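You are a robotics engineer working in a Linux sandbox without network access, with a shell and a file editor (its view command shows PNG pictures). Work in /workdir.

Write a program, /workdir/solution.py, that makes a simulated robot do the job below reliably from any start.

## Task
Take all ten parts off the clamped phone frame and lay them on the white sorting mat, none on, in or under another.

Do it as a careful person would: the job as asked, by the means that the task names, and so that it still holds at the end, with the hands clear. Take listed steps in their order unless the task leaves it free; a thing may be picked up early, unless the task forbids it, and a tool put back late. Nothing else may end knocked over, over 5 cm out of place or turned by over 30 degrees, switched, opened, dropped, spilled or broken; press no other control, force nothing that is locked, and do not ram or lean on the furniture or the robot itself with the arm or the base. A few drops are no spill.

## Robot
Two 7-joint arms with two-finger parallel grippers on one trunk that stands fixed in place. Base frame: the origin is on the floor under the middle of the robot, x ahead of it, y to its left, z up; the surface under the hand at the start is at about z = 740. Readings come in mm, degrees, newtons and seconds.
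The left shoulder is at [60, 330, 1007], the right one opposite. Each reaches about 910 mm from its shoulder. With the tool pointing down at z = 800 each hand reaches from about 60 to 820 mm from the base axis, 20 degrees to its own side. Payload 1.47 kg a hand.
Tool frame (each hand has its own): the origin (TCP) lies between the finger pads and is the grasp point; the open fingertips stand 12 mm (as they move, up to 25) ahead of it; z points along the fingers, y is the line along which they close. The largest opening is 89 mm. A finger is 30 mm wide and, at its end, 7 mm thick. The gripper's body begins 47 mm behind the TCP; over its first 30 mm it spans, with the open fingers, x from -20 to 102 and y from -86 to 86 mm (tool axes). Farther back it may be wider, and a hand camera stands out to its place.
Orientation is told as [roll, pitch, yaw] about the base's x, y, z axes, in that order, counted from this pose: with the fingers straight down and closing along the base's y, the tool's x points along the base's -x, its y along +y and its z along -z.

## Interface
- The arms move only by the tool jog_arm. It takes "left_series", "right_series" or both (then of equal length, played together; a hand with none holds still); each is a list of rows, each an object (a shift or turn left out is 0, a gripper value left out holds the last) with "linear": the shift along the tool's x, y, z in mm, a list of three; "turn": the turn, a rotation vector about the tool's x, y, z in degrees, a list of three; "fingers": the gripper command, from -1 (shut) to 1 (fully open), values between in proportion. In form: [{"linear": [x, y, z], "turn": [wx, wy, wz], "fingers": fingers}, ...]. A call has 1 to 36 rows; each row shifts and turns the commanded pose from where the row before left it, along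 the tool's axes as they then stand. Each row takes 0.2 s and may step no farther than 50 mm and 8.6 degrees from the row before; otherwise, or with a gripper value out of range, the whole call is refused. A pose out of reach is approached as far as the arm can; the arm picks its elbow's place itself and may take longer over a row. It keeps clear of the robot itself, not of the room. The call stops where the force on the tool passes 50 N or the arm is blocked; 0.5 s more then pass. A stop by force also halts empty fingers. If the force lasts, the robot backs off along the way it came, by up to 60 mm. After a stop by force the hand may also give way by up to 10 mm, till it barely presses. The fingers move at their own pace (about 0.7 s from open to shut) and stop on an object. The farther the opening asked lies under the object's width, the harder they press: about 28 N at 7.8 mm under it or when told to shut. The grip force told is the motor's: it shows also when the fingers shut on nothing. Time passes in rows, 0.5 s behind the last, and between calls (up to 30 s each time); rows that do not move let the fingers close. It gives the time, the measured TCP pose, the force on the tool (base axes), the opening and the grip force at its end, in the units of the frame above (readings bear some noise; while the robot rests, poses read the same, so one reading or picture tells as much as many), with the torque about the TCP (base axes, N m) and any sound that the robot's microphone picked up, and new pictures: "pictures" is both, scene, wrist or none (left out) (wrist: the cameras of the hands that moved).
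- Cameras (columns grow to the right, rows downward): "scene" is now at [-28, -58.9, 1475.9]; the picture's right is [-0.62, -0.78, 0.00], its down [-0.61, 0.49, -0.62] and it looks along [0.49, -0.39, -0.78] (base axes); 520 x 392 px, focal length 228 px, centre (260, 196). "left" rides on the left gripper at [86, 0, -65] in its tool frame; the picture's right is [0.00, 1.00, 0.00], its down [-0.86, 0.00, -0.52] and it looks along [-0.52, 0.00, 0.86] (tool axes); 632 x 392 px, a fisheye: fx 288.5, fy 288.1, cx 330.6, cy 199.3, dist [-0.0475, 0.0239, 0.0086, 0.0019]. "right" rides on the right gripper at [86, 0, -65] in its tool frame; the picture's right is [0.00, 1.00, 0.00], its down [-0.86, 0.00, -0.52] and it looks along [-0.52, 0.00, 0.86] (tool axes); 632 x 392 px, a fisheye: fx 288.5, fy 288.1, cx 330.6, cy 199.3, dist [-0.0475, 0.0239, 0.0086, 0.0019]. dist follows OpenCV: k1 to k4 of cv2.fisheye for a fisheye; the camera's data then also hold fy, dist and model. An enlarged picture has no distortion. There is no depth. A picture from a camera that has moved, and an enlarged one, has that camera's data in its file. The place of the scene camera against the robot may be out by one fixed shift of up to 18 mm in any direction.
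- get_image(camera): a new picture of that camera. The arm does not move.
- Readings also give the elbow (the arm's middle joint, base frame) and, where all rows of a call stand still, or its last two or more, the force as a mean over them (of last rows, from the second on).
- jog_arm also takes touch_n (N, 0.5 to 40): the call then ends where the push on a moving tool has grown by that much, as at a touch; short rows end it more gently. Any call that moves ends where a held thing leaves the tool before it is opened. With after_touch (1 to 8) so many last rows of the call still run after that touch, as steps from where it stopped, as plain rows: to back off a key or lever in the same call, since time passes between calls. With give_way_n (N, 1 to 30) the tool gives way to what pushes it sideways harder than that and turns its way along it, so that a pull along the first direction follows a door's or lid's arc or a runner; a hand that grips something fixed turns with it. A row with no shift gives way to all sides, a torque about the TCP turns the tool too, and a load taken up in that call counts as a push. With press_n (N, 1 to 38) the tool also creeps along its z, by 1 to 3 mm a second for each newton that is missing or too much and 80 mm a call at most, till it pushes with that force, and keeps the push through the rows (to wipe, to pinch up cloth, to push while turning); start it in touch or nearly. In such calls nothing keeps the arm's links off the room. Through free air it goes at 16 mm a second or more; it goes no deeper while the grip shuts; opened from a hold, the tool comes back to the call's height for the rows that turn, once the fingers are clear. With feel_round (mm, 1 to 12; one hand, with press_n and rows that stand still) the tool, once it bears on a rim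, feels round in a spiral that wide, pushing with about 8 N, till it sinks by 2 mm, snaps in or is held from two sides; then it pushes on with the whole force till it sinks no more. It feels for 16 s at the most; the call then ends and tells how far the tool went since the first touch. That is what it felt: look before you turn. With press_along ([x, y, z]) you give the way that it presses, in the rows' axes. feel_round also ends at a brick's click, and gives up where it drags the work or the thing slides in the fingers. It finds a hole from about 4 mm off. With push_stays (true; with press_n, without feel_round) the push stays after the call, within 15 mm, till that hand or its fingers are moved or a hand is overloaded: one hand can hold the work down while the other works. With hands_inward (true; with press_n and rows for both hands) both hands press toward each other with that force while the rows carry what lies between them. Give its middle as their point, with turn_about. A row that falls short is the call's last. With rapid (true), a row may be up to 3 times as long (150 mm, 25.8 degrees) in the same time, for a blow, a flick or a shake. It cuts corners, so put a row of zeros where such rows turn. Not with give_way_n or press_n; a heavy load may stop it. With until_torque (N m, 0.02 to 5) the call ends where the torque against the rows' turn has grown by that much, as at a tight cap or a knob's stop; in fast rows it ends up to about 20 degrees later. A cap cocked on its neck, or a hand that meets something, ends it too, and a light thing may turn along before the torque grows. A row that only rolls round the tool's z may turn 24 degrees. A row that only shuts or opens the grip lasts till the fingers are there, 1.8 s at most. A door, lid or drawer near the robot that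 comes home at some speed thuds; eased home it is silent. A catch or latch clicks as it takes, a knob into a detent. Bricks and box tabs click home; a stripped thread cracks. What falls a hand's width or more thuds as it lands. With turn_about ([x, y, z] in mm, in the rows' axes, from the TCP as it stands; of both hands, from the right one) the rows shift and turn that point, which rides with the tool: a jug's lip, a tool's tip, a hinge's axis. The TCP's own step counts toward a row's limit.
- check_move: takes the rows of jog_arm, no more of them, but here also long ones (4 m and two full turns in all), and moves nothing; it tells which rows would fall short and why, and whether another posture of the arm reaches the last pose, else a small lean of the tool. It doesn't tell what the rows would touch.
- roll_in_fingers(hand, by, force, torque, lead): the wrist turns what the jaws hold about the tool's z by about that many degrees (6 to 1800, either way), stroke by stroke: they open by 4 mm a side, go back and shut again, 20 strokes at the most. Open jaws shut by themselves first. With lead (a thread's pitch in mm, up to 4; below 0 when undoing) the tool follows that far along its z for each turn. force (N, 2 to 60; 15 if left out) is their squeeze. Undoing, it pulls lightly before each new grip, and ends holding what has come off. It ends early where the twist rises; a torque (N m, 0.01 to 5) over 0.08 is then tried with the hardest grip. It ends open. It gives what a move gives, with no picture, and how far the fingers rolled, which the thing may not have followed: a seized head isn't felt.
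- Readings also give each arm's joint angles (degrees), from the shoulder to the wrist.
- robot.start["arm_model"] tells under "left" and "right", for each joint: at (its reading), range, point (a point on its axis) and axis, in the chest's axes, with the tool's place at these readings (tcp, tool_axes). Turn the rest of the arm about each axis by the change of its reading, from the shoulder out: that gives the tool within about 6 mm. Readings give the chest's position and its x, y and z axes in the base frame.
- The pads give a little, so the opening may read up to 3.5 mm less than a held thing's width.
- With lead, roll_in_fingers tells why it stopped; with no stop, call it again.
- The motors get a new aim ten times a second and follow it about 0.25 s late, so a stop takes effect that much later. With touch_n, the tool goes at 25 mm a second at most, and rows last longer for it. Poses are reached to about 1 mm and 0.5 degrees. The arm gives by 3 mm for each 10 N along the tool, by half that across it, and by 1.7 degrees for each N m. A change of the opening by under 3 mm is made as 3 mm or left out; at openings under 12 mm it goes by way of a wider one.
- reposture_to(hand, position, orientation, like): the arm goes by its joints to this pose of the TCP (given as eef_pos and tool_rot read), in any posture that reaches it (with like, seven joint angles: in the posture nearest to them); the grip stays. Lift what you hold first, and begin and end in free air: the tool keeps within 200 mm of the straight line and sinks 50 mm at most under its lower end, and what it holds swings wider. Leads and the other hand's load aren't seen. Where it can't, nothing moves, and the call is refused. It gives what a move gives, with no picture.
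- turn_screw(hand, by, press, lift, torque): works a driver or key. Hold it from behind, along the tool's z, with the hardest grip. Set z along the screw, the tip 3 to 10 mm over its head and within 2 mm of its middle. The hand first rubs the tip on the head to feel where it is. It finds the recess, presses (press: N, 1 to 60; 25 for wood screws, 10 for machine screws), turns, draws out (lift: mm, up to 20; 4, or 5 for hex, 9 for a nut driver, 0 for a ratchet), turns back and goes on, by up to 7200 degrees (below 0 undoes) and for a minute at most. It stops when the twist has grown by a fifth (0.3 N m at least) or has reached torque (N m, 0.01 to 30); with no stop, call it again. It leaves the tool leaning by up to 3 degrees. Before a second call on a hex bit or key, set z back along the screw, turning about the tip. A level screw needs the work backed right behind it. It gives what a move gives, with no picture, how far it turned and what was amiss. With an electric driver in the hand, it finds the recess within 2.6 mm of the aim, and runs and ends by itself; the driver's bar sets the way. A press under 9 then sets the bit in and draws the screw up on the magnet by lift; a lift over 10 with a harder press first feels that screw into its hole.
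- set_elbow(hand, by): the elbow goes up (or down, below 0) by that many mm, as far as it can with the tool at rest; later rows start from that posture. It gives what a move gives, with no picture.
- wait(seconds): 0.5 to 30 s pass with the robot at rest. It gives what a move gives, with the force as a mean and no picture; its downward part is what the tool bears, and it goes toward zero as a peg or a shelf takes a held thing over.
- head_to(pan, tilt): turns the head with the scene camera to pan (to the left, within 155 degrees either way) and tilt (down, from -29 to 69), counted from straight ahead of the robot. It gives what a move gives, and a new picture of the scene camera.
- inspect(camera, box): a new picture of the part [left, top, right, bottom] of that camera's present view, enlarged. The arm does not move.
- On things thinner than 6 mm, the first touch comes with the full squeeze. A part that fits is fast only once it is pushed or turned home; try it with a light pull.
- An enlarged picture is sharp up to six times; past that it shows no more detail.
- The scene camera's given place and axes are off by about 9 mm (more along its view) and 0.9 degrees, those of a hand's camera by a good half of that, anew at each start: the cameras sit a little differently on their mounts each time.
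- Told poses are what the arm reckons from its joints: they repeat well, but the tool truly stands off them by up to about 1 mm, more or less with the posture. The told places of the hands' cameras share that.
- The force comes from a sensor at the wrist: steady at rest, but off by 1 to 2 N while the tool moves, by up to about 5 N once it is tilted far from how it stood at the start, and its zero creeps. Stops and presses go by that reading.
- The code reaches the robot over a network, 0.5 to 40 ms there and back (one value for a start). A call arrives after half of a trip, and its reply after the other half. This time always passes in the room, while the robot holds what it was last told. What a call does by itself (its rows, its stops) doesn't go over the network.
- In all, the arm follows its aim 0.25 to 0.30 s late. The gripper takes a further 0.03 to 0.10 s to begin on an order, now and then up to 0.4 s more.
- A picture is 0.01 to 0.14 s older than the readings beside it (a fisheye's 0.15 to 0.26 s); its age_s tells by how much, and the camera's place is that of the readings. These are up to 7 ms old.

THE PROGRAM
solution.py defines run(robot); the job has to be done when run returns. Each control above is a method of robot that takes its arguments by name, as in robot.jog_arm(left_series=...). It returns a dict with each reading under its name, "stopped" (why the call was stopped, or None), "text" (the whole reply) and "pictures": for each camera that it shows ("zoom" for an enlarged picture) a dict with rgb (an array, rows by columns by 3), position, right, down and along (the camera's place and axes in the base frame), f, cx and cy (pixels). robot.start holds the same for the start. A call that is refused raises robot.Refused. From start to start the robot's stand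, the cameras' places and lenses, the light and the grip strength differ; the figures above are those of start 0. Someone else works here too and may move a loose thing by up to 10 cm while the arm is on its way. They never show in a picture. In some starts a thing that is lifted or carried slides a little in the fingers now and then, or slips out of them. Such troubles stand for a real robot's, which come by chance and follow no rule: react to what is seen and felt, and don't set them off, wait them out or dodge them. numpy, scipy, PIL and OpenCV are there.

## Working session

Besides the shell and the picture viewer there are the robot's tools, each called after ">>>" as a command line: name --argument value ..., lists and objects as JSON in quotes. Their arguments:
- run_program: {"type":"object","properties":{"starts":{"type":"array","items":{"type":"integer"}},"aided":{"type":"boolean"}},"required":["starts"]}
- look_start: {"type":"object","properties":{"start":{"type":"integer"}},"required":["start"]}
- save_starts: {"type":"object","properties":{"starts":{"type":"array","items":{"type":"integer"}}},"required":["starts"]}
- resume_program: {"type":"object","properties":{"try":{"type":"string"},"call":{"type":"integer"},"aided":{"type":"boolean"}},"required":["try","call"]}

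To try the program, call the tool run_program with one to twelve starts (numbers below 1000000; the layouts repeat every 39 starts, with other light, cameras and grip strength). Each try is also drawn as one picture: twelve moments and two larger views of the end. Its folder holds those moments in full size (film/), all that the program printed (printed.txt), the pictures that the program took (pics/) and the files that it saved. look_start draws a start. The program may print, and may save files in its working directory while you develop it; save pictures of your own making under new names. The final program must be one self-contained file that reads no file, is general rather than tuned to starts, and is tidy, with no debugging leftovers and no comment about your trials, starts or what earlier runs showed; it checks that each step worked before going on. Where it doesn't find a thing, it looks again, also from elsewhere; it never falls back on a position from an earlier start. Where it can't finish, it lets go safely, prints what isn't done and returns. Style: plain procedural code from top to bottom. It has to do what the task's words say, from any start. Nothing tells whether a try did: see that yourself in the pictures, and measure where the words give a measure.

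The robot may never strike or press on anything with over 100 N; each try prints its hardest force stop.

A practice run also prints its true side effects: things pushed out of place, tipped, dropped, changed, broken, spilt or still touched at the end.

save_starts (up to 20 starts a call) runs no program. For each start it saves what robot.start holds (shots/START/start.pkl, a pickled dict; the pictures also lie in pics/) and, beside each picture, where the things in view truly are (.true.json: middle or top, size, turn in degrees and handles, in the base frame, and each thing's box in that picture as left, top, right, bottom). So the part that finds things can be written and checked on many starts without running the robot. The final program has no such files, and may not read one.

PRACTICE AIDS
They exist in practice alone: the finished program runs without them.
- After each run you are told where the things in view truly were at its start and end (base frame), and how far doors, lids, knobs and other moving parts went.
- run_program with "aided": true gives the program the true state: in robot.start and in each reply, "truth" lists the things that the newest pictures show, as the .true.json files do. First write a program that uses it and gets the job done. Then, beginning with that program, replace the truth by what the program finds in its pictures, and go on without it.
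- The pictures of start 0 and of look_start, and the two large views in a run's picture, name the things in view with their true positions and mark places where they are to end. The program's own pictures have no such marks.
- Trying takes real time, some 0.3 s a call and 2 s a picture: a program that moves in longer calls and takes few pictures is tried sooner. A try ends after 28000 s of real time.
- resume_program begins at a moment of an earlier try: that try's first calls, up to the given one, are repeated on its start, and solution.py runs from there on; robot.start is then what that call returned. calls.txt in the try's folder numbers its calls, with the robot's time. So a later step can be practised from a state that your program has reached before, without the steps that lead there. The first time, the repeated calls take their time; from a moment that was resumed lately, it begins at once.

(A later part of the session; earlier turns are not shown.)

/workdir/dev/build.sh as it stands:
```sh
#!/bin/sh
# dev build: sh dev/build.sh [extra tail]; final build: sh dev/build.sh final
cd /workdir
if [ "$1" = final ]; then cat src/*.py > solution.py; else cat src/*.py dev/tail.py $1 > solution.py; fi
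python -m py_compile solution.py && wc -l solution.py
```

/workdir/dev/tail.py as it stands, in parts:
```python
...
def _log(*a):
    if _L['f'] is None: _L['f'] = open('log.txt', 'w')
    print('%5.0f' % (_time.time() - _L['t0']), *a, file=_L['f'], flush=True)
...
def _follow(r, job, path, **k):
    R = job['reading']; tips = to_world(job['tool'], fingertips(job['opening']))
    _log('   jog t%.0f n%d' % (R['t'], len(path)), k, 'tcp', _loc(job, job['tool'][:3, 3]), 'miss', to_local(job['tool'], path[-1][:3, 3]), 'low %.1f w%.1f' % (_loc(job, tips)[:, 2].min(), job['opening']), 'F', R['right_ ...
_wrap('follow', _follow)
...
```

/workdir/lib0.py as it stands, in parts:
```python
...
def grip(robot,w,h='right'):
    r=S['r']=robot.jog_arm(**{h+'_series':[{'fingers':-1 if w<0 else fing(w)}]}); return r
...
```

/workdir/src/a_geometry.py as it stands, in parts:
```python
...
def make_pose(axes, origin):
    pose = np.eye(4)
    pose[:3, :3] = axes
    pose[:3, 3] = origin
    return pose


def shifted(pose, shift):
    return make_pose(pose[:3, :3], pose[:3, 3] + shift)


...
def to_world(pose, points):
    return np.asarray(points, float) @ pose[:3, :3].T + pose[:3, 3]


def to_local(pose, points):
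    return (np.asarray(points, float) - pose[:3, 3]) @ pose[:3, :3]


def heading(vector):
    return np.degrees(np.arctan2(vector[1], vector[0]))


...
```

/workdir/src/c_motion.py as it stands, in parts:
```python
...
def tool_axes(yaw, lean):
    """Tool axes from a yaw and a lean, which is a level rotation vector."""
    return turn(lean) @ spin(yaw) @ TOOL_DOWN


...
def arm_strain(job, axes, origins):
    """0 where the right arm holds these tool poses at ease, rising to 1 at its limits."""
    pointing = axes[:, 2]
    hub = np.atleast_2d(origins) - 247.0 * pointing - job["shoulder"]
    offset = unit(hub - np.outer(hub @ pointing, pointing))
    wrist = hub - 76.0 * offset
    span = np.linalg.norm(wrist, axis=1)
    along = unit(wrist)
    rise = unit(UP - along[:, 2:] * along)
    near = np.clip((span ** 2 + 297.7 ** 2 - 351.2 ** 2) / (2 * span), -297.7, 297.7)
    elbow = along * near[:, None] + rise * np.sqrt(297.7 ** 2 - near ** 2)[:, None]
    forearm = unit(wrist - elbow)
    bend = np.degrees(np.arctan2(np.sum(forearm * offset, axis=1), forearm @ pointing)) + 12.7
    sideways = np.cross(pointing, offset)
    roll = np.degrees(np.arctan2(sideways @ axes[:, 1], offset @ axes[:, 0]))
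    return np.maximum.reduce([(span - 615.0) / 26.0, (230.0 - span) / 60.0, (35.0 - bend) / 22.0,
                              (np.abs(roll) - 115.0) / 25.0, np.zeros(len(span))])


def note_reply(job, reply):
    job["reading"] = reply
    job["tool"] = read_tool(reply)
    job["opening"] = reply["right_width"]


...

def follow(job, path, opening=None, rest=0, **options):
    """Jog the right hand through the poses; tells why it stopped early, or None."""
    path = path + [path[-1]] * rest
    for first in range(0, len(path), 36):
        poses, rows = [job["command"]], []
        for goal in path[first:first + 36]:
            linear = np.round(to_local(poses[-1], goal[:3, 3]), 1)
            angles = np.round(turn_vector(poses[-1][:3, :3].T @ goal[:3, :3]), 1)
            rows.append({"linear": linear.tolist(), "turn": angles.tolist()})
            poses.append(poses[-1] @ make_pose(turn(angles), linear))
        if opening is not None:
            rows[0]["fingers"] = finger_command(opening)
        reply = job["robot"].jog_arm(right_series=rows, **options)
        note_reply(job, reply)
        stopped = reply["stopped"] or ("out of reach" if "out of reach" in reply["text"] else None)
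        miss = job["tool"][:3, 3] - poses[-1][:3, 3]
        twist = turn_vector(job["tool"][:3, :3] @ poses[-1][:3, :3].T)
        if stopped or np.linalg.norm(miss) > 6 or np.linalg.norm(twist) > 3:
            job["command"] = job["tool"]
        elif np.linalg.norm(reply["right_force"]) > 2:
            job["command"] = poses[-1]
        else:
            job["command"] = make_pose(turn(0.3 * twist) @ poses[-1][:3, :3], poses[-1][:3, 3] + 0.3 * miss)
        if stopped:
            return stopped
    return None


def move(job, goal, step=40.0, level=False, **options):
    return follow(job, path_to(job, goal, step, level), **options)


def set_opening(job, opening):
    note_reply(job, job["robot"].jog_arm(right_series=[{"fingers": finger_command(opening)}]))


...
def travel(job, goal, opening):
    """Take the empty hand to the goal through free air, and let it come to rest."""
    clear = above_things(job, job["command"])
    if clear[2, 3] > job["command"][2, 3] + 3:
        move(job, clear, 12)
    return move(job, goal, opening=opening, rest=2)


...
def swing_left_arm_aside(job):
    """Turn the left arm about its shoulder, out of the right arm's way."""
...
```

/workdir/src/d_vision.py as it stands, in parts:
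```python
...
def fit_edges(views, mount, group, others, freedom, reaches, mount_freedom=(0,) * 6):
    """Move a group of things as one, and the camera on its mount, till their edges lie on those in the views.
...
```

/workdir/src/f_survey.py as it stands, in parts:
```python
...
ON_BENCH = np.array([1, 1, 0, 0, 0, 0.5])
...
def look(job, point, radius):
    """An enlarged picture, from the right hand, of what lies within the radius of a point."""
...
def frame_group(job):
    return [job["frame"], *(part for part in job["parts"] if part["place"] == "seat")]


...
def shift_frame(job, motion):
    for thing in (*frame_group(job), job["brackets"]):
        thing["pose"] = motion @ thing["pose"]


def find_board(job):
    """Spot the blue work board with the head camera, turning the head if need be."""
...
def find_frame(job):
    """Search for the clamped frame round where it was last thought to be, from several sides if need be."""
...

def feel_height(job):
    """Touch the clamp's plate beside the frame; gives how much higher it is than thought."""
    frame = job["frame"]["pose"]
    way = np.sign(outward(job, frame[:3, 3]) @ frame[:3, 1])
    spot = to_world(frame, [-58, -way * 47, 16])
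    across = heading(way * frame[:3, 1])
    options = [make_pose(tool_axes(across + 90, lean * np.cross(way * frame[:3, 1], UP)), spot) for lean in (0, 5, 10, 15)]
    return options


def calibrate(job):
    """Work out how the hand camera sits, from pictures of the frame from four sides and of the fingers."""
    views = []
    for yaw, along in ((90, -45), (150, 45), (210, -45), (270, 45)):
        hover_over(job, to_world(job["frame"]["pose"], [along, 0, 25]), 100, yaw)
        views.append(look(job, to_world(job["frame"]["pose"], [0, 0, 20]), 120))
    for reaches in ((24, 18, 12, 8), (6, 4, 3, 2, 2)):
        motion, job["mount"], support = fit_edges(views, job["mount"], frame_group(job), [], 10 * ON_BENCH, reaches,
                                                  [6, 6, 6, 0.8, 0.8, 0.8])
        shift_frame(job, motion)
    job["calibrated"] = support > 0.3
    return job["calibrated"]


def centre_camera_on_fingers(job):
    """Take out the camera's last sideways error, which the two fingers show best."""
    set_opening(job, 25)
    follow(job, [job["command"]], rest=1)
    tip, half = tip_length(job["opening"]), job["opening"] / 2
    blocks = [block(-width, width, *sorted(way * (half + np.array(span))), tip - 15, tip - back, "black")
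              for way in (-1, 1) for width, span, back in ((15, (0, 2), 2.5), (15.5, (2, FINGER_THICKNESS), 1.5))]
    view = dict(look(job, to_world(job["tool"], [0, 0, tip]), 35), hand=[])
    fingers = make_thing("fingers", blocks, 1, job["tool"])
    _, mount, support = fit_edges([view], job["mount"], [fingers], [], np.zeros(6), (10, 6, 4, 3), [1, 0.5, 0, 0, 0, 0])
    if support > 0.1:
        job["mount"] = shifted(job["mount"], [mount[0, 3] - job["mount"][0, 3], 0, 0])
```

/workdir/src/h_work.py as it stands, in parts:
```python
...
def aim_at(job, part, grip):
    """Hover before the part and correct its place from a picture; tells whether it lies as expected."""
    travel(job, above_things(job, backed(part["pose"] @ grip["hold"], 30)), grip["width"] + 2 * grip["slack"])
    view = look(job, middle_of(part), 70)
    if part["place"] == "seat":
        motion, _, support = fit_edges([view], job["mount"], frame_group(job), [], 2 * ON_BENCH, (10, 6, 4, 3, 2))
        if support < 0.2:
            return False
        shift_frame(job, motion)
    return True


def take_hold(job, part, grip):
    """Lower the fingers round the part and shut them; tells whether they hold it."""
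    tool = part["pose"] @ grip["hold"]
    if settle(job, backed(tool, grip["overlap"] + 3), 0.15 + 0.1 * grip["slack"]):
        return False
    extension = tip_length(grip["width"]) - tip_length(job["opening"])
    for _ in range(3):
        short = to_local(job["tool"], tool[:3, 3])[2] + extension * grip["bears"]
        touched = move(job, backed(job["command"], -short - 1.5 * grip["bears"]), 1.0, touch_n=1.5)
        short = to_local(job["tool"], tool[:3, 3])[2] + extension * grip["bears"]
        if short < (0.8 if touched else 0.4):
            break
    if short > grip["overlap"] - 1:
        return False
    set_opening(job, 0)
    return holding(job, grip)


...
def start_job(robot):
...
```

View /workdir/runs/019_start0/film.png

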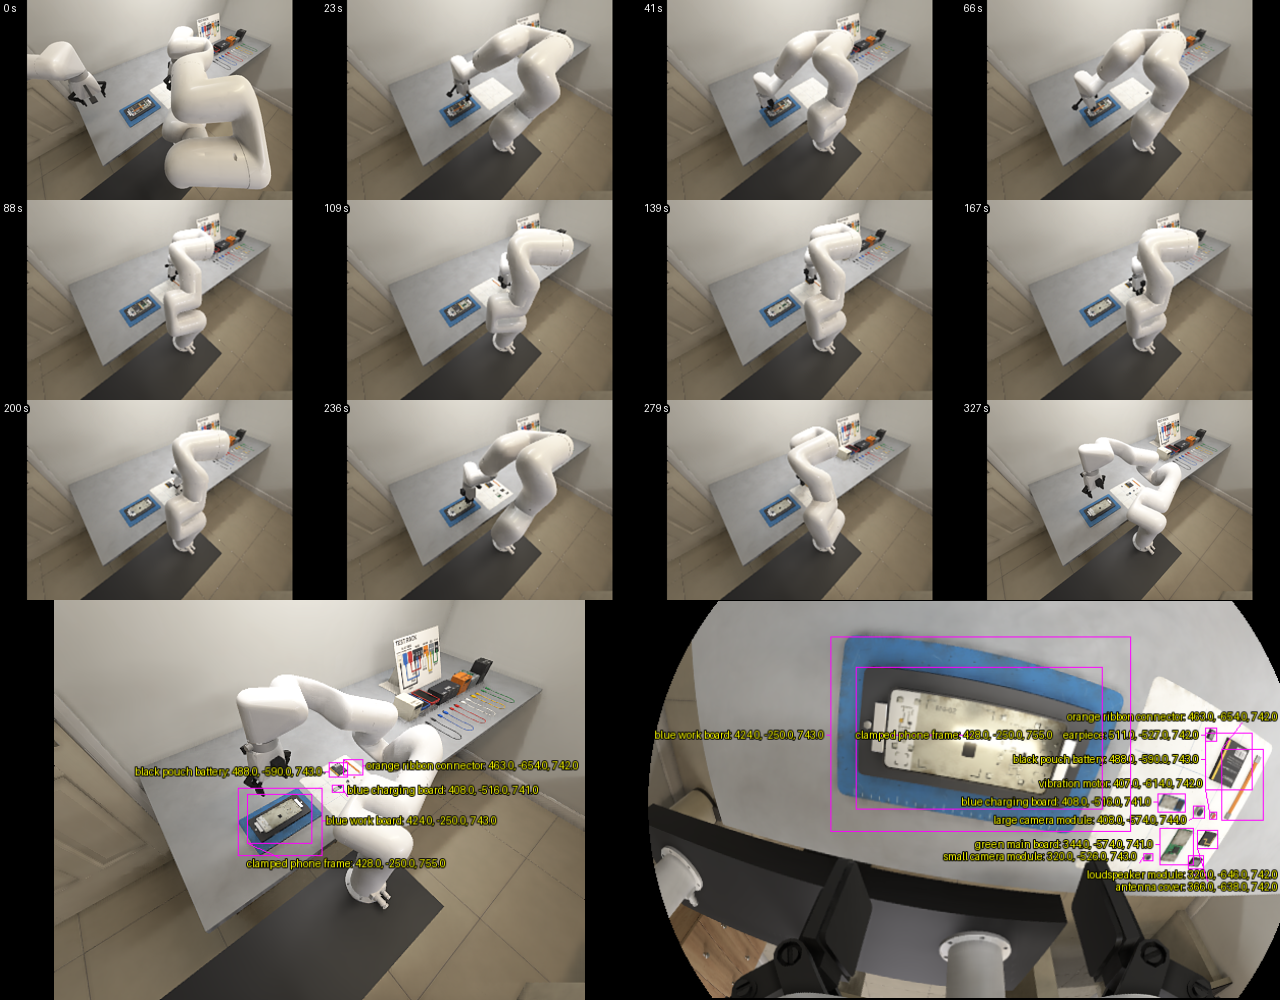

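```bash
cd /workdir && cut -c1-190 runs/019_start0/log.txt | head -90
```

```text
    3    sheet board [ 454. -252.  740.] 0.96
    7    jog t11 n28 {'opening': 88.9, 'rest': 2} tcp [ -0.8   0.3 194.8] miss [ 0.45 -0.73 -0.2 ] low 182.4 w88.9 F [0.1, -0.1, -0.1] q [ -4 -11  15 134   3  57  -2] 
    9    view 0
   10    fit frame 11 d [-0.05 -0.09 -1.87] [ 0.    0.   -0.93] mount [0. 0. 0.] [0. 0. 0.] s0.27
   10    fit frame 11 d [-0.55  0.07 -1.54] [ 0.    0.   -4.46] mount [0. 0. 0.] [0. 0. 0.] s0.49
   10    fit frame 11 d [ 0.05 -0.57  0.95] [0.   0.   1.58] mount [0. 0. 0.] [0. 0. 0.] s0.30
   10    fit frame 11 d [ 0.86  0.29 -1.45] [0.   0.   2.72] mount [0. 0. 0.] [0. 0. 0.] s0.51
   10    fit frame 11 d [-0.14  0.2  -1.63] [ 0.    0.   -2.46] mount [0. 0. 0.] [0. 0. 0.] s0.57
   10    fit frame 11 d [-0.13  0.23 -1.64] [0.   0.   0.47] mount [0. 0. 0.] [0. 0. 0.] s0.57
   13    jog t15 n12 {'opening': 88.9, 'rest': 2} tcp [-44.97   0.5  125.6 ] miss [-0.18  0.46  0.6 ] low 113.0 w88.9 F [0.1, -0.3, 0.1] q [ -7  -7  26 142   4  45  86] 
   14    view 1
   16    jog t18 n7 {'opening': 88.9, 'rest': 2} tcp [ 45.13   0.16 125.4 ] miss [-0.2  -0.05  0.4 ] low 112.9 w88.9 F [0.1, -0.2, 0.2] q [ -8 -10  14 146   4  44  27] 
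   17    view 2
   19    jog t21 n11 {'opening': 88.9, 'rest': 2} tcp [-45.48   0.1  125.1 ] miss [-0.42  0.24  0.1 ] low 112.5 w88.9 F [0.1, -0.2, -0.2] q [  4  -7  15 142   2  44 -32] 
   20    view 3
   22    jog t23 n7 {'opening': 88.9, 'rest': 2} tcp [ 45.03   0.36 124.8 ] miss [ 0.06 -0.36 -0.2 ] low 112.4 w88.9 F [0.1, 0.0, 0.0] q [  3 -10   3 146   1  44 -90] 
   23    view 4
   23    fit frame 11 d [ 0.69 -1.75  0.  ] [ 0.    0.   -0.41] mount [ 1.39 -0.63 -1.02] [-0.17  0.08  0.47] s0.55
   23    fit frame 11 d [-0.03 -0.09  0.  ] [ 0.    0.   -0.01] mount [ 1.09  0.17 -0.91] [0.07 0.17 0.53] s0.53
   26    jog t28 n12 {'opening': 88.9, 'rest': 2} tcp [  0.29   0.17 229.9 ] miss [-0.1  -0.32 -0.1 ] low 217.5 w88.9 F [-0.1, -0.1, 0.2] q [ -7 -19  18 135   6  63  -6] 
   27    view 5
   27    sheet board [ 423.03 -249.11  740.  ] 0.98
   27    fit board 1 d [ 1.79 -0.02  0.  ] [0.   0.   0.11] mount [ 1.09  0.17 -0.91] [0.07 0.17 0.53] s0.74
   27    fit board 1 d [0.1  1.11 0.  ] [ 0.    0.   -0.35] mount [ 1.09  0.17 -0.91] [0.07 0.17 0.53] s0.02
   27    sheet mat [ 415.03 -553.11  740.  ] 0.97
   27    fit mat 1 d [0.67 3.71 0.  ] [0.   0.   0.05] mount [ 1.09  0.17 -0.91] [0.07 0.17 0.53] s0.52
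   28    fit mat 1 d [-4.12 -2.94  0.  ] [0.   0.   0.11] mount [ 1.09  0.17 -0.91] [0.07 0.17 0.53] s0.27
   29    open 25 -> 24.9 F [-0.1, -0.1, 0.1] tcp [  0.29   0.07 229.8 ]
   29    jog t30 n1 {'rest': 1} tcp [  0.29   0.07 229.8 ] miss [ 0.02 -0.19 -0.18] low 204.6 w24.9 F [-0.1, -0.1, 0.1] q [ -7 -19  18 135   6  63  -6] 
   30    view 6
   30    fit fingers 1 d [0. 0. 0.] [0. 0. 0.] mount [ 1.49 -0.14 -0.91] [0.07 0.17 0.53] s0.22
   33 PLAN loudspeaker seat m6.6 ov4.0 slack3.0 bears1 w17.0 (0, 0, 0) y [1. 0. 0.] tcp [-62.   16.   51.9] spot [ 396.27 -109.61    0.  ]
   36    jog t34 n5 {'opening': np.float64(23.000000000000025), 'rest': 2} tcp [-62.8   15.13  81.5 ] miss [ 0.87  0.8  -0.4 ] low 56.2 w24.9 F [0.1, -0.3, 0.1] q [ -5   3  26 140  -2  37  2
   37    view 7
   37    fit frame 11 d [-0.61 -0.35  0.  ] [ 0.    0.   -0.07] mount [ 1.49  0.17 -0.91] [0.07 0.17 0.53] s0.50
   37   aim_at loudspeaker True
   38    jog t36 n3 {'touch_n': 6} tcp [-62.07  15.86  59.1 ] miss [0.14 0.07 0.2 ] low 33.8 w24.9 F [0.4, -0.1, -0.2] q [ -5   7  25 141  -5  33  24] 
   40    jog t38 n9 {'touch_n': 1.5} tcp [-61.17  15.76  52.4 ] miss [ 0.22 -0.83  2.28] low 27.2 w24.9 F [0.1, -0.3, 0.5] q [ -5   8  24 141  -6  32  24] stopped in row 9 (right hand): the 
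   42    open 0 -> 16.7 F [0.1, 0.1, -0.1] tcp [-62.37  15.56  52.4 ]
   42   take_hold loudspeaker True
   44    jog t41 n5 {} tcp [-61.77  15.96  60.6 ] miss [-0.2  0.6  0.2] low 35.3 w16.7 F [0.1, -0.3, 0.1] q [ -5   7  25 141  -5  33  24] 
   45    jog t42 n1 {} tcp [-61.67  15.76  68.1 ] miss [0.  0.5 0.1] low 42.8 w16.7 F [0.1, -0.4, -0.1] q [ -5   5  25 141  -4  34  23] 
   52    jog t48 n30 {} tcp [ 395.87 -108.29   67.4 ] miss [-0.25 -0.15 -0.6 ] low 42.1 w16.7 F [0.2, 0.0, 0.0] q [-40   5 -10 141   2  34  38] 
   54    jog t50 n4 {} tcp [ 395.17 -108.19   39.8 ] miss [ 0.44 -0.05 -0.8 ] low 14.5 w16.7 F [0.2, -0.2, 0.1] q [-40   9 -10 142   3  29  37] 
   55    jog t51 n5 {'touch_n': 2.5} tcp [ 394.97 -107.99   29.1 ] miss [ 0.65  0.14 -0.5 ] low 3.8 w16.7 F [0.1, -0.3, 0.1] q [-40  11 -10 142   4  27  37] 
   57    jog t53 n5 {'touch_n': 2} tcp [ 395.27 -108.09   26.7 ] miss [0.35 0.05 3.1 ] low 1.4 w16.7 F [0.1, -0.1, 0.2] q [-40  12 -10 142   4  27  36] stopped in row 5 (right hand): the for
   57   carry loudspeaker True
   57    open 24.0 -> 24.0 F [-0.1, -0.3, 0.2] tcp [ 395.37 -108.09   26.7 ]
   60 PLAN ribbon connector seat m5.5 ov3.0 slack3.0 bears1 w11.0 (0, 1, 0) y [0. 1. 0.] tcp [-61.5   -7.    50.99] spot [403.89  35.5    0.11]
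   63    jog t59 n5 {} tcp [ 395.27 -108.09   78.7 ] miss [-0.01  0.08 -1.3 ] low 53.2 w24.0 F [0.2, -0.3, 0.3] q [-40   3 -11 141   2  36  38] 
   69    jog t66 n26 {'opening': np.float64(17.000000000000032), 'rest': 2} tcp [-61.26  -8.24  83.7 ] miss [0.23 1.25 2.71] low 58.4 w16.7 F [0.2, -0.4, 0.1] q [  8  -1  13 145   1  36 -69]
   70    view 8
   70    fit frame 10 d [ 0.05 -0.32  0.  ] [0.   0.   0.55] mount [ 1.49  0.17 -0.91] [0.07 0.17 0.53] s0.48
   70   aim_at ribbon connector True
   71    jog t67 n3 {'touch_n': 6} tcp [-61.46  -7.7   58.5 ] miss [0.03 0.7  1.51] low 33.1 w16.7 F [0.1, -0.2, 0.0] q [  8   3  13 146  -1  32 -69] 
   71    jog t68 n1 {} tcp [-61.46  -7.7   57.6 ] miss [0.06 1.03 1.38] low 32.3 w16.7 F [-0.1, -0.3, 0.1] q [  8   3  13 146  -1  31 -69] 
   72    jog t69 n1 {} tcp [-61.65  -6.39  56.2 ] miss [-0.13  0.    0.05] low 30.9 w16.7 F [-0.2, -0.3, 0.3] q [  8   3  13 146  -1  31 -68] 
   73    jog t70 n1 {} tcp [-61.36  -7.5   57.8 ] miss [0.05 0.65 1.01] low 32.5 w16.7 F [0.2, -0.3, 0.1] q [  8   3  13 146  -1  31 -69] 
   73    jog t70 n1 {} tcp [-61.55  -6.59  56.2 ] miss [-0.03 -0.06 -0.22] low 30.9 w16.7 F [0.0, -0.6, -0.2] q [  8   3  13 146  -1  31 -68] 
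   75    jog t72 n7 {'touch_n': 1.5} tcp [-61.05  -6.3   51.6 ] miss [ 0.48 -0.34  1.82] low 26.2 w17.2 F [0.2, -0.2, 0.6] q [  8   4  13 146  -2  30 -68] stopped in row 7 (right hand): the 
   77    open 0 -> 11.2 F [-1.8, 0.1, 0.6] tcp [-60.95  -6.8   51.2 ]
   77   take_hold ribbon connector True
   81    jog t75 n5 {} tcp [-61.35  -6.8   59.5 ] miss [-0.31  0.5  -0.1 ] low 34.3 w11.2 F [0.0, -0.4, 0.1] q [  8   3  13 146  -1  32 -69] 
   82    jog t76 n2 {} tcp [-61.25  -6.5   71.2 ] miss [-0.2   0.2  -0.15] low 46.0 w11.2 F [-0.1, -0.2, 0.1] q [  8   1  13 145   0  34 -69] 
   93    jog t83 n30 {} tcp [404.38  80.45  69.3 ] miss [ 1.05  0.11 -1.76] low 43.9 w11.2 F [0.1, -0.3, 0.3] q [-22  29 -15 107  11  46 -43] 
   96    jog t84 n4 {} tcp [404.49  81.05  38.6 ] miss [ 0.45  0.01 -0.91] low 13.2 w10.8 F [0.1, -0.3, 0.2] q [-23  32 -14 107  12  42 -44] 
   98    jog t86 n5 {'touch_n': 2.5} tcp [403.99  81.26  27.8 ] miss [ 0.24  0.52 -0.71] low 2.5 w10.8 F [0.2, -0.3, 0.1] q [-23  33 -14 107  12  41 -44] 
  101    jog t87 n5 {'touch_n': 2} tcp [404.39  81.25  25.6 ] miss [0.25 0.13 3.09] low 0.3 w10.8 F [0.3, -0.2, 0.4] q [-23  34 -14 107  12  41 -44] stopped in row 4 (right hand): the force 
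  101   carry ribbon connector True
  102    open 18.0 -> 18.0 F [0.1, -0.2, 0.6] tcp [404.49  81.25  25.7 ]
  104 PLAN antenna cover seat m6.5 ov4.5 slack3.0 bears1 w26.0 (0, 1, 8) y [-0.  1.  0.] tcp [37.05 17.   52.36] spot [387.08 -64.31   0.  ]
  107    jog t92 n5 {} tcp [404.69  81.15  80.4 ] miss [ 0.2  -0.11  0.4 ] low 55.0 w18.0 F [-0.1, -0.1, -0.1] q [-22  28 -15 106  10  48 -42] 
  110    jog t95 n13 {'opening': np.float64(32.00000000000004), 'rest': 2} tcp [40.88 17.35 81.9 ] miss [-0.32 -0.35 -0.22] low 55.1 w31.9 F [0.1, -0.3, 0.0] q [ -6  -1   9 145  14  36 -98] 
  111    view 9
  111    fit frame 9 d [-0.23  0.94  0.  ] [ 0.    0.   -0.07] mount [ 1.49  0.17 -0.91] [0.07 0.17 0.53] s0.49
  111   aim_at antenna cover True
  112    jog t97 n3 {'touch_n': 6} tcp [37.89 17.25 59.1 ] miss [-0.11 -0.25 -0.69] low 32.3 w31.9 F [0.2, -0.2, 0.1] q [ -6   3   9 146  14  32 -99] 
  115    jog t100 n9 {'touch_n': 1.5} tcp [37.2  17.86 52.2 ] miss [ 0.2  -0.78  1.19] low 25.4 w31.9 F [0.4, -0.4, 0.7] q [ -5   4   9 146  14  30 -99] stopped in row 9 (right hand): the fo
  117    open 0 -> 26.0 F [-2.4, -0.6, 2.5] tcp [37.29 16.86 52.6 ]
  117   take_hold antenna cover True
  120    jog t102 n5 {} tcp [36.8  18.06 60.4 ] miss [-0.42 -0.21  0.14] low 33.4 w26.0 F [0.1, -0.4, -0.2] q [ -5   3   9 146  14  32 -99] 
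  121    jog t103 n1 {} tcp [36.99 17.26 67.2 ] miss [-0.1   0.6  -0.82] low 40.2 w26.0 F [0.2, 0.0, -0.2] q [ -6   2   9 146  14  33 -99] 
  131    jog t109 n26 {} tcp [386.44 -64.75  67.8 ] miss [ 0.44 -1.32 -0.54] low 40.8 w26.0 F [0.2, -0.3, 0.2] q [-33   6 -10 141 -10  28  55] 
  133    jog t110 n4 {} tcp [386.64 -64.56  40.4 ] miss [ 0.21 -1.12 -0.37] low 13.4 w26.0 F [0.0, -0.6, 0.1] q [-33  11 -10 141 -10  23  55] 
  136    jog t112 n5 {'touch_n': 2.5} tcp [386.84 -64.56  29.9 ] miss [-0.05 -1.12  0.1 ] low 2.9 w26.0 F [-0.1, -0.2, 0.2] q [-34  13 -10 141 -10  21  56] 
  138    jog t113 n6 {'touch_n': 2} tcp [386.55 -64.45  27.5 ] miss [-0.25 -1.01  3.7 ] low 0.5 w26.0 F [-0.1, -0.4, 0.1] q [-33  13 -10 141 -10  20  56] stopped in row 5 (right hand): the f
  138   carry antenna cover True
  139    open 33.0 -> 32.8 F [-0.1, -0.5, 0.1] tcp [386.65 -64.46  27.5 ]
  142 PLAN battery seat m4.2 ov2.6 slack3.0 bears1 w62.0 (0, 1, 0) y [-0.  1.  0.] tcp [-17.     0.    44.71] spot [340.96  56.75   0.  ]
  144    jog t118 n5 {} tcp [379.55 -64.3   79.7 ] miss [-0.24  0.2  -0.34] low 53.0 w32.8 F [0.1, -0.5, 0.1] q [-32   4 -10 142 -10  30  56] 
```

```bash
cd /workdir && grep -n "PLAN\|fit frame\|take_hold" runs/019_start0/log.txt | tail -24 | cut -c1-170; tail -3 runs/019_start0/log.txt | cut -c1-200; cat > dev/x_pos.py <<'E'


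def _run(robot):
    job = start_job(robot)
    swing_left_arm_aside(job); find_board(job)
    shift_frame(job, job["board"]["pose"] @ np.linalg.inv(job["frame"]["pose"]))
    find_frame(job); calibrate(job); centre_camera_on_fingers(job)
    F=job['frame']['pose']; out=[]
    rng=np.random.default_rng(0)
    base=make_pose(tool_axes(heading(F[:3,0])+270,np.zeros(3)),to_world(F,[-60,0,80]))
    travel(job,base,20)
    for k in range(16):
        if k: move(job,shifted(base,rng.uniform(-1,1,3)*[1.5,1.5,8]),10)
        cmd=job['command'].copy(); rec=[cmd]
        for w in (0,1):
            if w: note_reply(job,robot.wait(seconds=0.6))
            v=look(job,to_world(F,[-50,0,25]),60)
            m,_,s=fit_edges([v],job['mount'],frame_group(job),[],2*ON_BENCH,(8,4,3,2))
            rec+=[job['tool'].copy(),np.linalg.inv(m)@job['tool']]
        out.append(rec)
        c,t0,v0,t1,v1=[to_local(F,to_world(p,[0,0,50])) for p in rec]
        _log('X',k,'told-cmd',t1-c,'told0-told1',t0-t1,'vis0-told0',(v0-t0)[:2],'vis1-told1',(v1-t1)[:2],'yaw',round(heading(m[:,0]),2),job['reading']['right_joint angles'])
E
sh dev/build.sh dev/x_pos.py
```

```text
71:  104 PLAN antenna cover seat m6.5 ov4.5 slack3.0 bears1 w26.0 (0, 1, 8) y [-0.  1.  0.] tcp [37.05 17.   52.36] spot [387.08 -64.31   0.  ]
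75:  111    fit frame 9 d [-0.23  0.94  0.  ] [ 0.    0.   -0.07] mount [ 1.49  0.17 -0.91] [0.07 0.17 0.53] s0.49
80:  117   take_hold antenna cover True
89:  142 PLAN battery seat m4.2 ov2.6 slack3.0 bears1 w62.0 (0, 1, 0) y [-0.  1.  0.] tcp [-17.     0.    44.71] spot [340.96  56.75   0.  ]
93:  150    fit frame 8 d [ 0.21 -0.18  0.  ] [0.   0.   0.08] mount [ 1.49  0.17 -0.91] [0.07 0.17 0.53] s0.45
98:  156   take_hold battery True
107:  175 PLAN main board seat m3.8 ov4.3 slack1.2 bears1 w34.0 (0, 0, -15) y [ 1. -0.  0.] tcp [36.    3.75 49.36] spot [323.63 -87.76   0.49]
111:  182    fit frame 7 d [-0.88 -0.32  0.  ] [ 0.    0.   -0.26] mount [ 1.49  0.17 -0.91] [0.07 0.17 0.53] s0.49
117:  189   take_hold main board True
126:  217 PLAN vibration motor seat m3.5 ov3.9 slack1.2 bears1 w10.0 (0, 0, 15) y [ 1. -0.  0.] tcp [-62.   -19.55  49.83] spot [363.96 -21.59   0.09]
130:  226    fit frame 6 d [ 1.02 -0.18  0.  ] [0.   0.   0.29] mount [ 1.49  0.17 -0.91] [0.07 0.17 0.53] s0.42
137:  233   take_hold vibration motor True
146:  254 PLAN large camera seat m6.1 ov3.6 slack3.0 bears1 w13.0 (0, 0, 0) y [ 1. -0.  0.] tcp [67.   22.   49.24] spot [323.66 -24.07   0.  ]
150:  262    fit frame 5 d [-0.63 -0.22  0.  ] [ 0.    0.   -0.07] mount [ 1.49  0.17 -0.91] [0.07 0.17 0.53] s0.47
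155:  266   take_hold large camera True
164:  285 PLAN small camera seat m4.0 ov3.1 slack1.2 bears0 w9.0 (0, 1, 8) y [ 0. -1. -0.] tcp [ 58.83 -21.    50.01] spot [ 274.78 -110.68    0.  ]
168:  292    fit frame 4 d [0.02 0.75 0.  ] [ 0.    0.   -0.05] mount [ 1.49  0.17 -0.91] [0.07 0.17 0.53] s0.36
173:  296   take_hold small camera True
182:  313 PLAN earpiece seat m5.8 ov3.4 slack3.0 bears1 w13.0 (0, 1, 0) y [-0.  1.  0.] tcp [60.5   0.   47.94] spot [276.97  81.55   0.  ]
186:  323    fit frame 3 d [ 0.18 -0.42  0.  ] [ 0.    0.   -0.01] mount [ 1.49  0.17 -0.91] [0.07 0.17 0.53] s0.35
191:  327   take_hold earpiece True
200:  346 PLAN charging board seat m-0.8 ov2.7 slack3.0 bears1 w18.0 (0, 0, -40) y [-1.   -0.    0.04] tcp [-60.74   8.57  52.33] spot [267.83 -22.54   0.24]
204:  356    fit frame 2 d [-0.79  0.43  0.  ] [0.   0.   0.07] mount [ 1.49  0.17 -0.91] [0.07 0.17 0.53] s0.40
210:  361   take_hold charging board True
  394    open 25.0 -> 25.3 F [-0.1, -0.3, 0.3] tcp [266.64 -20.34  30.  ]
  395    jog t323 n6 {} tcp [224.35 -18.36  80.5 ] miss [-0.06 -0.64  0.57] low 50.9 w25.3 F [0.2, -0.2, 0.0] q [-87  68  94 145 -95 109 144] 
  398    jog t327 n16 {'opening': 88.9, 'rest': 2} tcp [ -0.2   -0.45 198.8 ] miss [ 0.4   0.29 -1.2 ] low 186.3 w88.9 F [0.2, -0.3, 0.0] q [-69  85 118 131 -67 107  55] 
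1011 solution.py
```

>>> run_program --starts '[0,4]'

```text
start 0: the program ran to its end; ended at 63 s after 78 calls; force stops 0; side effects: none; picture: runs/020_start0/film.png
truly, at the start (base frame, mm): white sorting mat top [414.0, -550.0, 740.0], turned 90.0 degrees; blue charging board middle [436.0, -188.0, 764.0], turned -90.0 degrees; vibration motor middle [402.0, -188.0, 764.0], turned -90.0 degrees; green main board middle [429.0, -286.0, 764.0], turned -90.0 degrees; earpiece middle [429.0, -317.0, 764.0], turned -90.0 degrees; small camera module middle [408.0, -317.0, 765.0], turned -90.0 degrees; large camera module middle [451.0, -317.0, 765.0], turned -90.0 degrees; black pouch battery middle [429.0, -233.0, 764.0], turned -90.0 degrees; orange ribbon connector middle [422.0, -239.0, 768.0], turned -90.0 degrees; loudspeaker module middle [445.0, -188.0, 768.0], turned -90.0 degrees; antenna cover middle [446.0, -286.0, 768.0], turned -90.0 degrees; clamped phone frame middle [429.0, -250.0, 755.0], turned -90.0 degrees; blue work board middle [424.0, -250.0, 743.0], turned -90.0 degrees
truly, at the end (base frame, mm): white sorting mat top [414.0, -550.0, 740.0], turned 90.0 degrees; blue charging board middle [436.0, -188.0, 764.0], turned -90.0 degrees; vibration motor middle [402.0, -188.0, 764.0], turned -90.0 degrees; green main board middle [429.0, -286.0, 764.0], turned -90.0 degrees; earpiece middle [429.0, -317.0, 764.0], turned -90.0 degrees; small camera module middle [408.0, -317.0, 765.0], turned -90.0 degrees; large camera module middle [451.0, -317.0, 765.0], turned -90.0 degrees; black pouch battery middle [429.0, -233.0, 764.0], turned -90.0 degrees; orange ribbon connector middle [422.0, -239.0, 768.0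], turned -90.0 degrees; loudspeaker module middle [445.0, -188.0, 768.0], turned -90.0 degrees; antenna cover middle [446.0, -286.0, 768.0], turned -90.0 degrees; clamped phone frame middle [429.0, -250.0, 755.0], turned -90.0 degrees; blue work board middle [424.0, -250.0, 743.0], turned -90.0 degrees
 81s

start 4: the program ran to its end; ended at 63 s after 78 calls; force stops 0; side effects: none; picture: runs/020_start4/film.png
truly, at the start (base frame, mm): white sorting mat top [858.0, -132.0, 740.0], turned 135.0 degrees; blue charging board middle [618.0, 140.0, 764.0], turned -45.0 degrees; vibration motor middle [594.0, 116.0, 764.0], turned -45.0 degrees; green main board middle [682.0, 66.0, 764.0], turned -45.0 degrees; earpiece middle [704.0, 44.0, 764.0], turned -45.0 degrees; large camera module middle [720.0, 59.0, 765.0], turned -45.0 degrees; black pouch battery middle [645.0, 103.0, 764.0], turned -45.0 degrees; orange ribbon connector middle [644.0, 94.0, 768.0], turned -45.0 degrees; loudspeaker module middle [624.0, 146.0, 768.0], turned -45.0 degrees; antenna cover middle [694.0, 78.0, 768.0], turned -45.0 degrees; clamped phone frame middle [657.0, 91.0, 755.0], turned -45.0 degrees; blue work board middle [653.0, 88.0, 743.0], turned -45.0 degrees
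truly, at the end (base frame, mm): white sorting mat top [858.0, -132.0, 740.0], turned 135.0 degrees; blue charging board middle [618.0, 140.0, 764.0], turned -45.0 degrees; vibration motor middle [594.0, 116.0, 764.0], turned -45.0 degrees; green main board middle [682.0, 66.0, 764.0], turned -45.0 degrees; earpiece middle [704.0, 44.0, 764.0], turned -45.0 degrees; small camera module middle [689.0, 29.0, 765.0], turned -45.0 degrees; large camera module middle [720.0, 59.0, 765.0], turned -45.0 degrees; black pouch battery middle [645.0, 103.0, 764.0], turned -45.0 degrees; orange ribbon connector middle [644.0, 94.0, 768.0], turned -45.0 degrees; loudspeaker module middle [624.0, 146.0, 768.0], turned -45.0 degrees; antenna cover middle [694.0, 78.0, 768.0], turned -45.0 degrees; clamped phone frame middle [657.0, 91.0, 755.0], turned -45.0 degrees; blue work board middle [653.0, 88.0, 743.0], turned -45.0 degrees
 80s
```

```bash
cd /workdir && for s in 0 4; do grep " X " runs/020_start$s/log.txt | cut -c7-200; done; awk '/jog/{for(i=1;i<=NF;i++) if($i=="q"){s="";for(j=i+1;j<=NF&&j<=i+8;j++)s=s" "$j; print $3,s}} /PLAN/{print $3,$4}' runs/019_start0/log.txt | tail -48 | cut -c1-48 | paste - - -
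```

```text
X 0 told-cmd [-0.08 -0.3   0.37] told0-told1 [-0.1  0.   0. ] vis0-told0 [-0.23  0.35] vis1-told1 [-0.01  0.35] yaw 0.02 [5.3, 0.5, 15.6, 143.7, -0.3, 35.8, 20.9]
X 1 told-cmd [-0.02  0.07 -0.15] told0-told1 [-0.1   0.21  0.2 ] vis0-told0 [0.31 0.03] vis1-told1 [0.23 0.41] yaw 0.05 [5.3, 1.8, 15.5, 143.9, -1.0, 34.3, 21.2]
X 2 told-cmd [-0.19  0.11 -0.08] told0-told1 [ 0.1 -0.2 -0.1] vis0-told0 [0.44 0.58] vis1-told1 [0.15 0.42] yaw 0.08 [5.4, -0.5, 15.7, 143.6, 0.1, 36.9, 20.7]
X 3 told-cmd [-0.41 -0.15  0.06] told0-told1 [0.  0.3 0.1] vis0-told0 [0.36 0.08] vis1-told1 [0.26 0.34] yaw 0.04 [5.4, 0.6, 15.7, 143.5, -0.4, 35.8, 21.6]
X 4 told-cmd [ 0.21 -0.32 -0.  ] told0-told1 [ 0.2  0.2 -0.1] vis0-told0 [0.33 0.44] vis1-told1 [0.17 0.46] yaw 0.03 [5.3, 2.0, 15.5, 143.8, -1.1, 34.2, 22.0]
X 5 told-cmd [ 0.29  0.05 -0.13] told0-told1 [0.  0.  0.2] vis0-told0 [-0.46 -0.19] vis1-told1 [0.16 0.2 ] yaw 0.01 [5.2, 0.1, 15.4, 143.4, -0.2, 36.3, 20.4]
X 6 told-cmd [ 0.29  0.25 -0.16] told0-told1 [-0.3  0.   0. ] vis0-told0 [0.17 0.33] vis1-told1 [0.1  0.15] yaw 0.05 [5.4, 0.5, 15.6, 143.7, -0.3, 35.8, 21.0]
X 7 told-cmd [0.21 0.16 0.14] told0-told1 [-0.5 -0.2  0.1] vis0-told0 [ 0.1  -0.35] vis1-told1 [0.2  0.25] yaw 0.06 [5.3, 1.6, 15.5, 144.1, -0.9, 34.2, 21.2]
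X 8 told-cmd [-0.17 -0.07 -0.14] told0-told1 [-0.1 -0.1  0.1] vis0-told0 [0.3  0.13] vis1-told1 [-0.05  0.08] yaw 0.04 [5.4, 0.1, 15.6, 143.8, -0.2, 36.0, 20.9]
X 9 told-cmd [-0.15 -0.46 -0.13] told0-told1 [0.2 0.1 0.1] vis0-told0 [0.21 0.4 ] vis1-told1 [0.13 0.39] yaw 0.07 [5.3, -0.4, 15.4, 143.1, 0.8, 37.5, 20.3]
X 10 told-cmd [0.1  0.28 0.29] told0-told1 [-0.01  0.01 -0.1 ] vis0-told0 [0.45 0.45] vis1-told1 [0.19 0.46] yaw 0.01 [5.4, 0.6, 15.5, 143.1, -0.3, 36.3, 21.3]
X 11 told-cmd [-0.11  0.23  0.12] told0-told1 [ 0.1 -0.1 -0.2] vis0-told0 [ 0.2  -0.19] vis1-told1 [-0.03  0.46] yaw 0.07 [5.3, 1.7, 15.4, 143.7, -0.9, 34.7, 21.2]
X 12 told-cmd [ 0.28 -0.2   0.1 ] told0-told1 [0.   0.29 0.2 ] vis0-told0 [0.39 0.32] vis1-told1 [0.27 0.3 ] yaw 0.05 [5.3, 1.2, 15.5, 143.6, -0.6, 35.3, 21.0]
X 13 told-cmd [ 0.15 -0.03 -0.66] told0-told1 [-0.1 -0.1  0.1] vis0-told0 [0.17 0.28] vis1-told1 [0.2 0.2] yaw 0.04 [5.5, -0.2, 15.6, 143.3, 0.0, 36.9, 20.7]
X 14 told-cmd [ 0.11 -0.16  0.24] told0-told1 [0.  0.2 0. ] vis0-told0 [0.24 0.56] vis1-told1 [0.34 0.35] yaw 0.02 [5.4, 1.0, 15.5, 143.8, -0.5, 35.3, 21.1]
X 15 told-cmd [-0.23 -0.14  0.1 ] told0-told1 [0.1 0.1 0. ] vis0-told0 [0.26 0.01] vis1-told1 [0.27 0.15] yaw 0.01 [5.4, 0.9, 15.5, 143.7, -0.5, 35.5, 21.4]
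X 0 told-cmd [-0.26 -0.67 -0.08] told0-told1 [0.28 0.14 0.3 ] vis0-told0 [-0.1   0.64] vis1-told1 [0.36 0.55] yaw -0.04 [42.2, 76.0, -13.0, 20.7, 12.6, 83.7, -7.0]
X 1 told-cmd [-0.11 -0.2  -0.45] told0-told1 [0.35 0.21 0.6 ] vis0-told0 [1.04 0.12] vis1-told1 [0.3  0.64] yaw 0.01 [42.5, 73.9, -11.9, 25.8, 11.6, 80.7, -7.3]
X 2 told-cmd [ 0.04 -0.64 -0.3 ] told0-told1 [-0.43  0.28 -0.5 ] vis0-told0 [ 0.99 -0.29] vis1-told1 [0.39 0.64] yaw -0.08 [42.0, 72.8, -8.7, 25.4, 8.4, 81.9, -6.4]
X 3 told-cmd [-0.3  -1.48 -0.06] told0-told1 [-0.    0.23  0.2 ] vis0-told0 [0.16 0.38] vis1-told1 [0.32 0.56] yaw -0.03 [41.4, 75.9, -8.5, 20.4, 8.3, 83.8, -6.2]
X 4 told-cmd [0.07 0.07 0.  ] told0-told1 [-0.07 -0.07  0.  ] vis0-told0 [0.27 0.56] vis1-told1 [0.32 0.55] yaw -0.05 [41.4, 75.9, -8.5, 20.4, 8.3, 83.8, -6.2]
X 5 told-cmd [ 0.53 -0.89  0.02] told0-told1 [ 0.07 -0.16 -0.3 ] vis0-told0 [-0.64 -0.27] vis1-told1 [0.54 0.56] yaw -0.06 [41.4, 74.4, -8.7, 22.9, 8.4, 82.9, -6.6]
X 6 told-cmd [-0.27 -0.64 -0.26] told0-told1 [-0.28 -0.    0.2 ] vis0-told0 [1.1  0.05] vis1-told1 [0.35 0.57] yaw -0.02 [41.8, 73.1, -7.8, 25.7, 7.5, 81.3, -6.2]
X 7 told-cmd [-0.07 -0.16 -0.17] told0-told1 [0.07 0.44 0.9 ] vis0-told0 [-0.46  0.04] vis1-told1 [0.42 0.32] yaw -0.24 [41.2, 74.0, -6.0, 25.2, 5.8, 80.9, -5.9]
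X 8 told-cmd [ 0.07 -0.28 -0.5 ] told0-told1 [0.07 0.07 0.1 ] vis0-told0 [0.63 0.47] vis1-told1 [0.23 0.6 ] yaw -0.01 [41.0, 74.8, -5.5, 22.2, 5.3, 83.0, -5.7]
X 9 told-cmd [0. 0. 0.] told0-told1 [0. 0. 0.] vis0-told0 [0.23 0.6 ] vis1-told1 [0.23 0.6 ] yaw -0.01 [41.0, 74.8, -5.5, 22.2, 5.3, 83.0, -5.7]
X 10 told-cmd [-0.06 -1.33  0.29] told0-told1 [0.14 0.   0.2 ] vis0-told0 [0.53 0.64] vis1-told1 [0.44 0.59] yaw -0.06 [40.9, 74.8, -5.5, 22.2, 5.3, 82.9, -5.8]
X 11 told-cmd [ 0.09 -0.99 -0.01] told0-told1 [ 0.   -0.09 -0.  ] vis0-told0 [0.63 0.67] vis1-told1 [0.48 0.69] yaw -0.02 [40.5, 78.6, -4.9, 16.5, 4.8, 84.9, -5.5]
X 12 told-cmd [0. 0. 0.] told0-told1 [0. 0. 0.] vis0-told0 [0.49 0.69] vis1-told1 [0.48 0.68] yaw -0.02 [40.5, 78.6, -4.9, 16.5, 4.8, 84.9, -5.5]
X 13 told-cmd [-0.29 -1.2  -0.3 ] told0-told1 [-0.23 -0.23 -0.4 ] vis0-told0 [0.66 0.26] vis1-told1 [0.35 0.59] yaw -0.05 [40.8, 75.3, -4.4, 20.7, 4.2, 84.0, -5.4]
X 14 told-cmd [ 0.06 -0.64 -0.  ] told0-told1 [0. 0. 0.] vis0-told0 [0.48 0.61] vis1-told1 [0.43 0.67] yaw -0.02 [40.6, 77.4, -4.4, 18.2, 4.3, 84.4, -5.4]
X 15 told-cmd [-0.1  -0.83 -0.24] told0-told1 [-0.21 -0.07  0.1 ] vis0-told0 [0.22 0.74] vis1-told1 [0.17 0.68] yaw -0.01 [40.9, 72.3, -4.1, 27.4, 3.9, 80.3, -5.6]
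t202  [-11 17 -27 138 50 22 -82] stopped	large camera	t209  [ -6 6 -34 142 32 25 -68]
t212  [ 14 0 -12 144 0 36 2]	t214  [ 14 4 -12 145 1 31 1]	t216  [ 14 5 -12 145 2 30 0]
t218  [ 14 4 -12 145 1 32 1]	t219  [ 14 2 -12 145 0 34 1]	t223  [ -5 8 -30 137 8 36 49]
t224  [ -6 13 -28 138 12 31 46]	t226  [ -7 15 -27 138 14 30 45]	t228  [ -7 15 -27 138 14 29 44]
small camera	t234  [ -4 6 -30 137 6 37 51]	t236  [ 12 -8 -13 153 11 35 80]
t238  [ 13 -3 -12 153 15 30 78]	t240  [ 13 -2 -12 154 16 29 77]	t242  [ 13 -3 -12 153 14 31 78]
t243  [ 12 -6 -12 153 12 33 79]	t247  [ -7 -9 -33 154 3 38 49]	t248  [ -6 -3 -33 155 9 33 44]
t250  [ -5 0 -33 155 12 31 41]	t251  [ -5 0 -33 155 13 30 40]	earpiece seat
t258  [ -8 -10 -33 153 1 41 49]	t264  [ 28 -4 -25 149 -3 35 -85]	t266  [ 28 1 -25 150 1 30 -88]
t268  [ 28 2 -25 150 2 29 -89]	t271  [ 28 0 -25 149 0 30 -88]	t272  [ 28 -2 -25 149 -1 33 -86]
t278  [ 19 25 -44 122 26 43 48]	t279  [ 16 28 -41 122 29 40 46]	t281  [ 15 30 -40 122 30 39 44]
t282  [ 15 30 -40 122 31 38 44]	charging board	t287  [ 19 23 -45 122 23 44 49]
t297  [ 7 34 8 98 6 87 -169]	t299  [ 7 33 9 104 7 83 -169]	t300  [ 7 33 9 103 7 83 -169]
t302  [ 7 33 9 104 7 82 -169]	t304  [ 6 32 9 104 7 83 -169]	t305  [ 6 31 9 104 7 84 -169]
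t316  [ -94 68 92 145 -100 106 139]	t317  [ -92 68 87 145 -103 104 140]	t319  [ -91 69 85 144 -104 103 141]
t320  [ -91 69 84 144 -105 103 141]	t323  [-87 68 94 145 -95 109 144]	t327  [-69 85 118 131 -67 107 55]
```

```bash
cd /workdir && python - <<'E'
s=open('src/c_motion.py').read()
s=s.replace('''    sideways = np.cross(pointing, offset)
    roll = np.degrees(np.arctan2(sideways @ axes[:, 1], offset @ axes[:, 0]))
''','''    roll = np.degrees(np.arccos(np.clip(offset @ axes[:, 0], -1, 1)))
''').replace('''(35.0 - bend) / 22.0,
                              (np.abs(roll) - 115.0) / 25.0, np.zeros(len(span))])''','''(40.0 - bend) / 22.0,
                              (roll - 105.0) / 35.0, np.zeros(len(span))])''')
s=s.replace('''    return move(job, goal, opening=opening, rest=2)
''','''    stopped = move(job, goal, opening=opening)
    if job["reading"]["right_elbow"][2] < job["shoulder"][2] + 20:
        note_reply(job, job["robot"].set_elbow(hand="right", by=200))
    note_reply(job, job["robot"].wait(seconds=0.6))
    return stopped
''')
s=s.replace('''def follow(job, path, opening=None, rest=0, **options):''','''def follow(job, path, opening=None, **options):''').replace('''    path = path + [path[-1]] * rest
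''','')
open('src/c_motion.py','w').write(s)
s=open('src/f_survey.py').read()
s=s.replace('''    follow(job, [job["command"]], rest=1)
''','''    job["robot"].wait(seconds=0.5)
''')
a=s.index('def feel_height'); b=s.index('def calibrate')
s=s[:a]+s[b:]
open('src/f_survey.py','w').write(s)
s=open('src/h_work.py').read()
s=s.replace('''30)), grip["width"] + 2 * grip["slack"])''','''30)), grip["width"] + 20)''')
s=s.replace('''    tool = part["pose"] @ grip["hold"]
    if settle''','''    tool = part["pose"] @ grip["hold"]
    set_opening(job, grip["width"] + 2 * grip["slack"])
    if settle''')
open('src/h_work.py','w').write(s)
s=open('dev/tail.py').read()
s=s.replace("'q', np.round(R['right_joint angles']).astype(int), r or '')","'q', np.round(R['right_joint angles']).astype(int), 'el', int(R['right_elbow'][2]), (r or '')[:70].replace('stopped in row','STOP').replace('(right hand): the ',''))")
s=s.replace("_log('   jog t%.0f n%d' % (R['t'], len(path)), k,","_log('   jog t%.0f n%d' % (R['t'], len(path)), ' '.join('%s%.1f' % (a[0], b) for a, b in k.items()),")
open('dev/tail.py','w').write(s)
E
sh dev/build.sh
```

```text
982 solution.py
```

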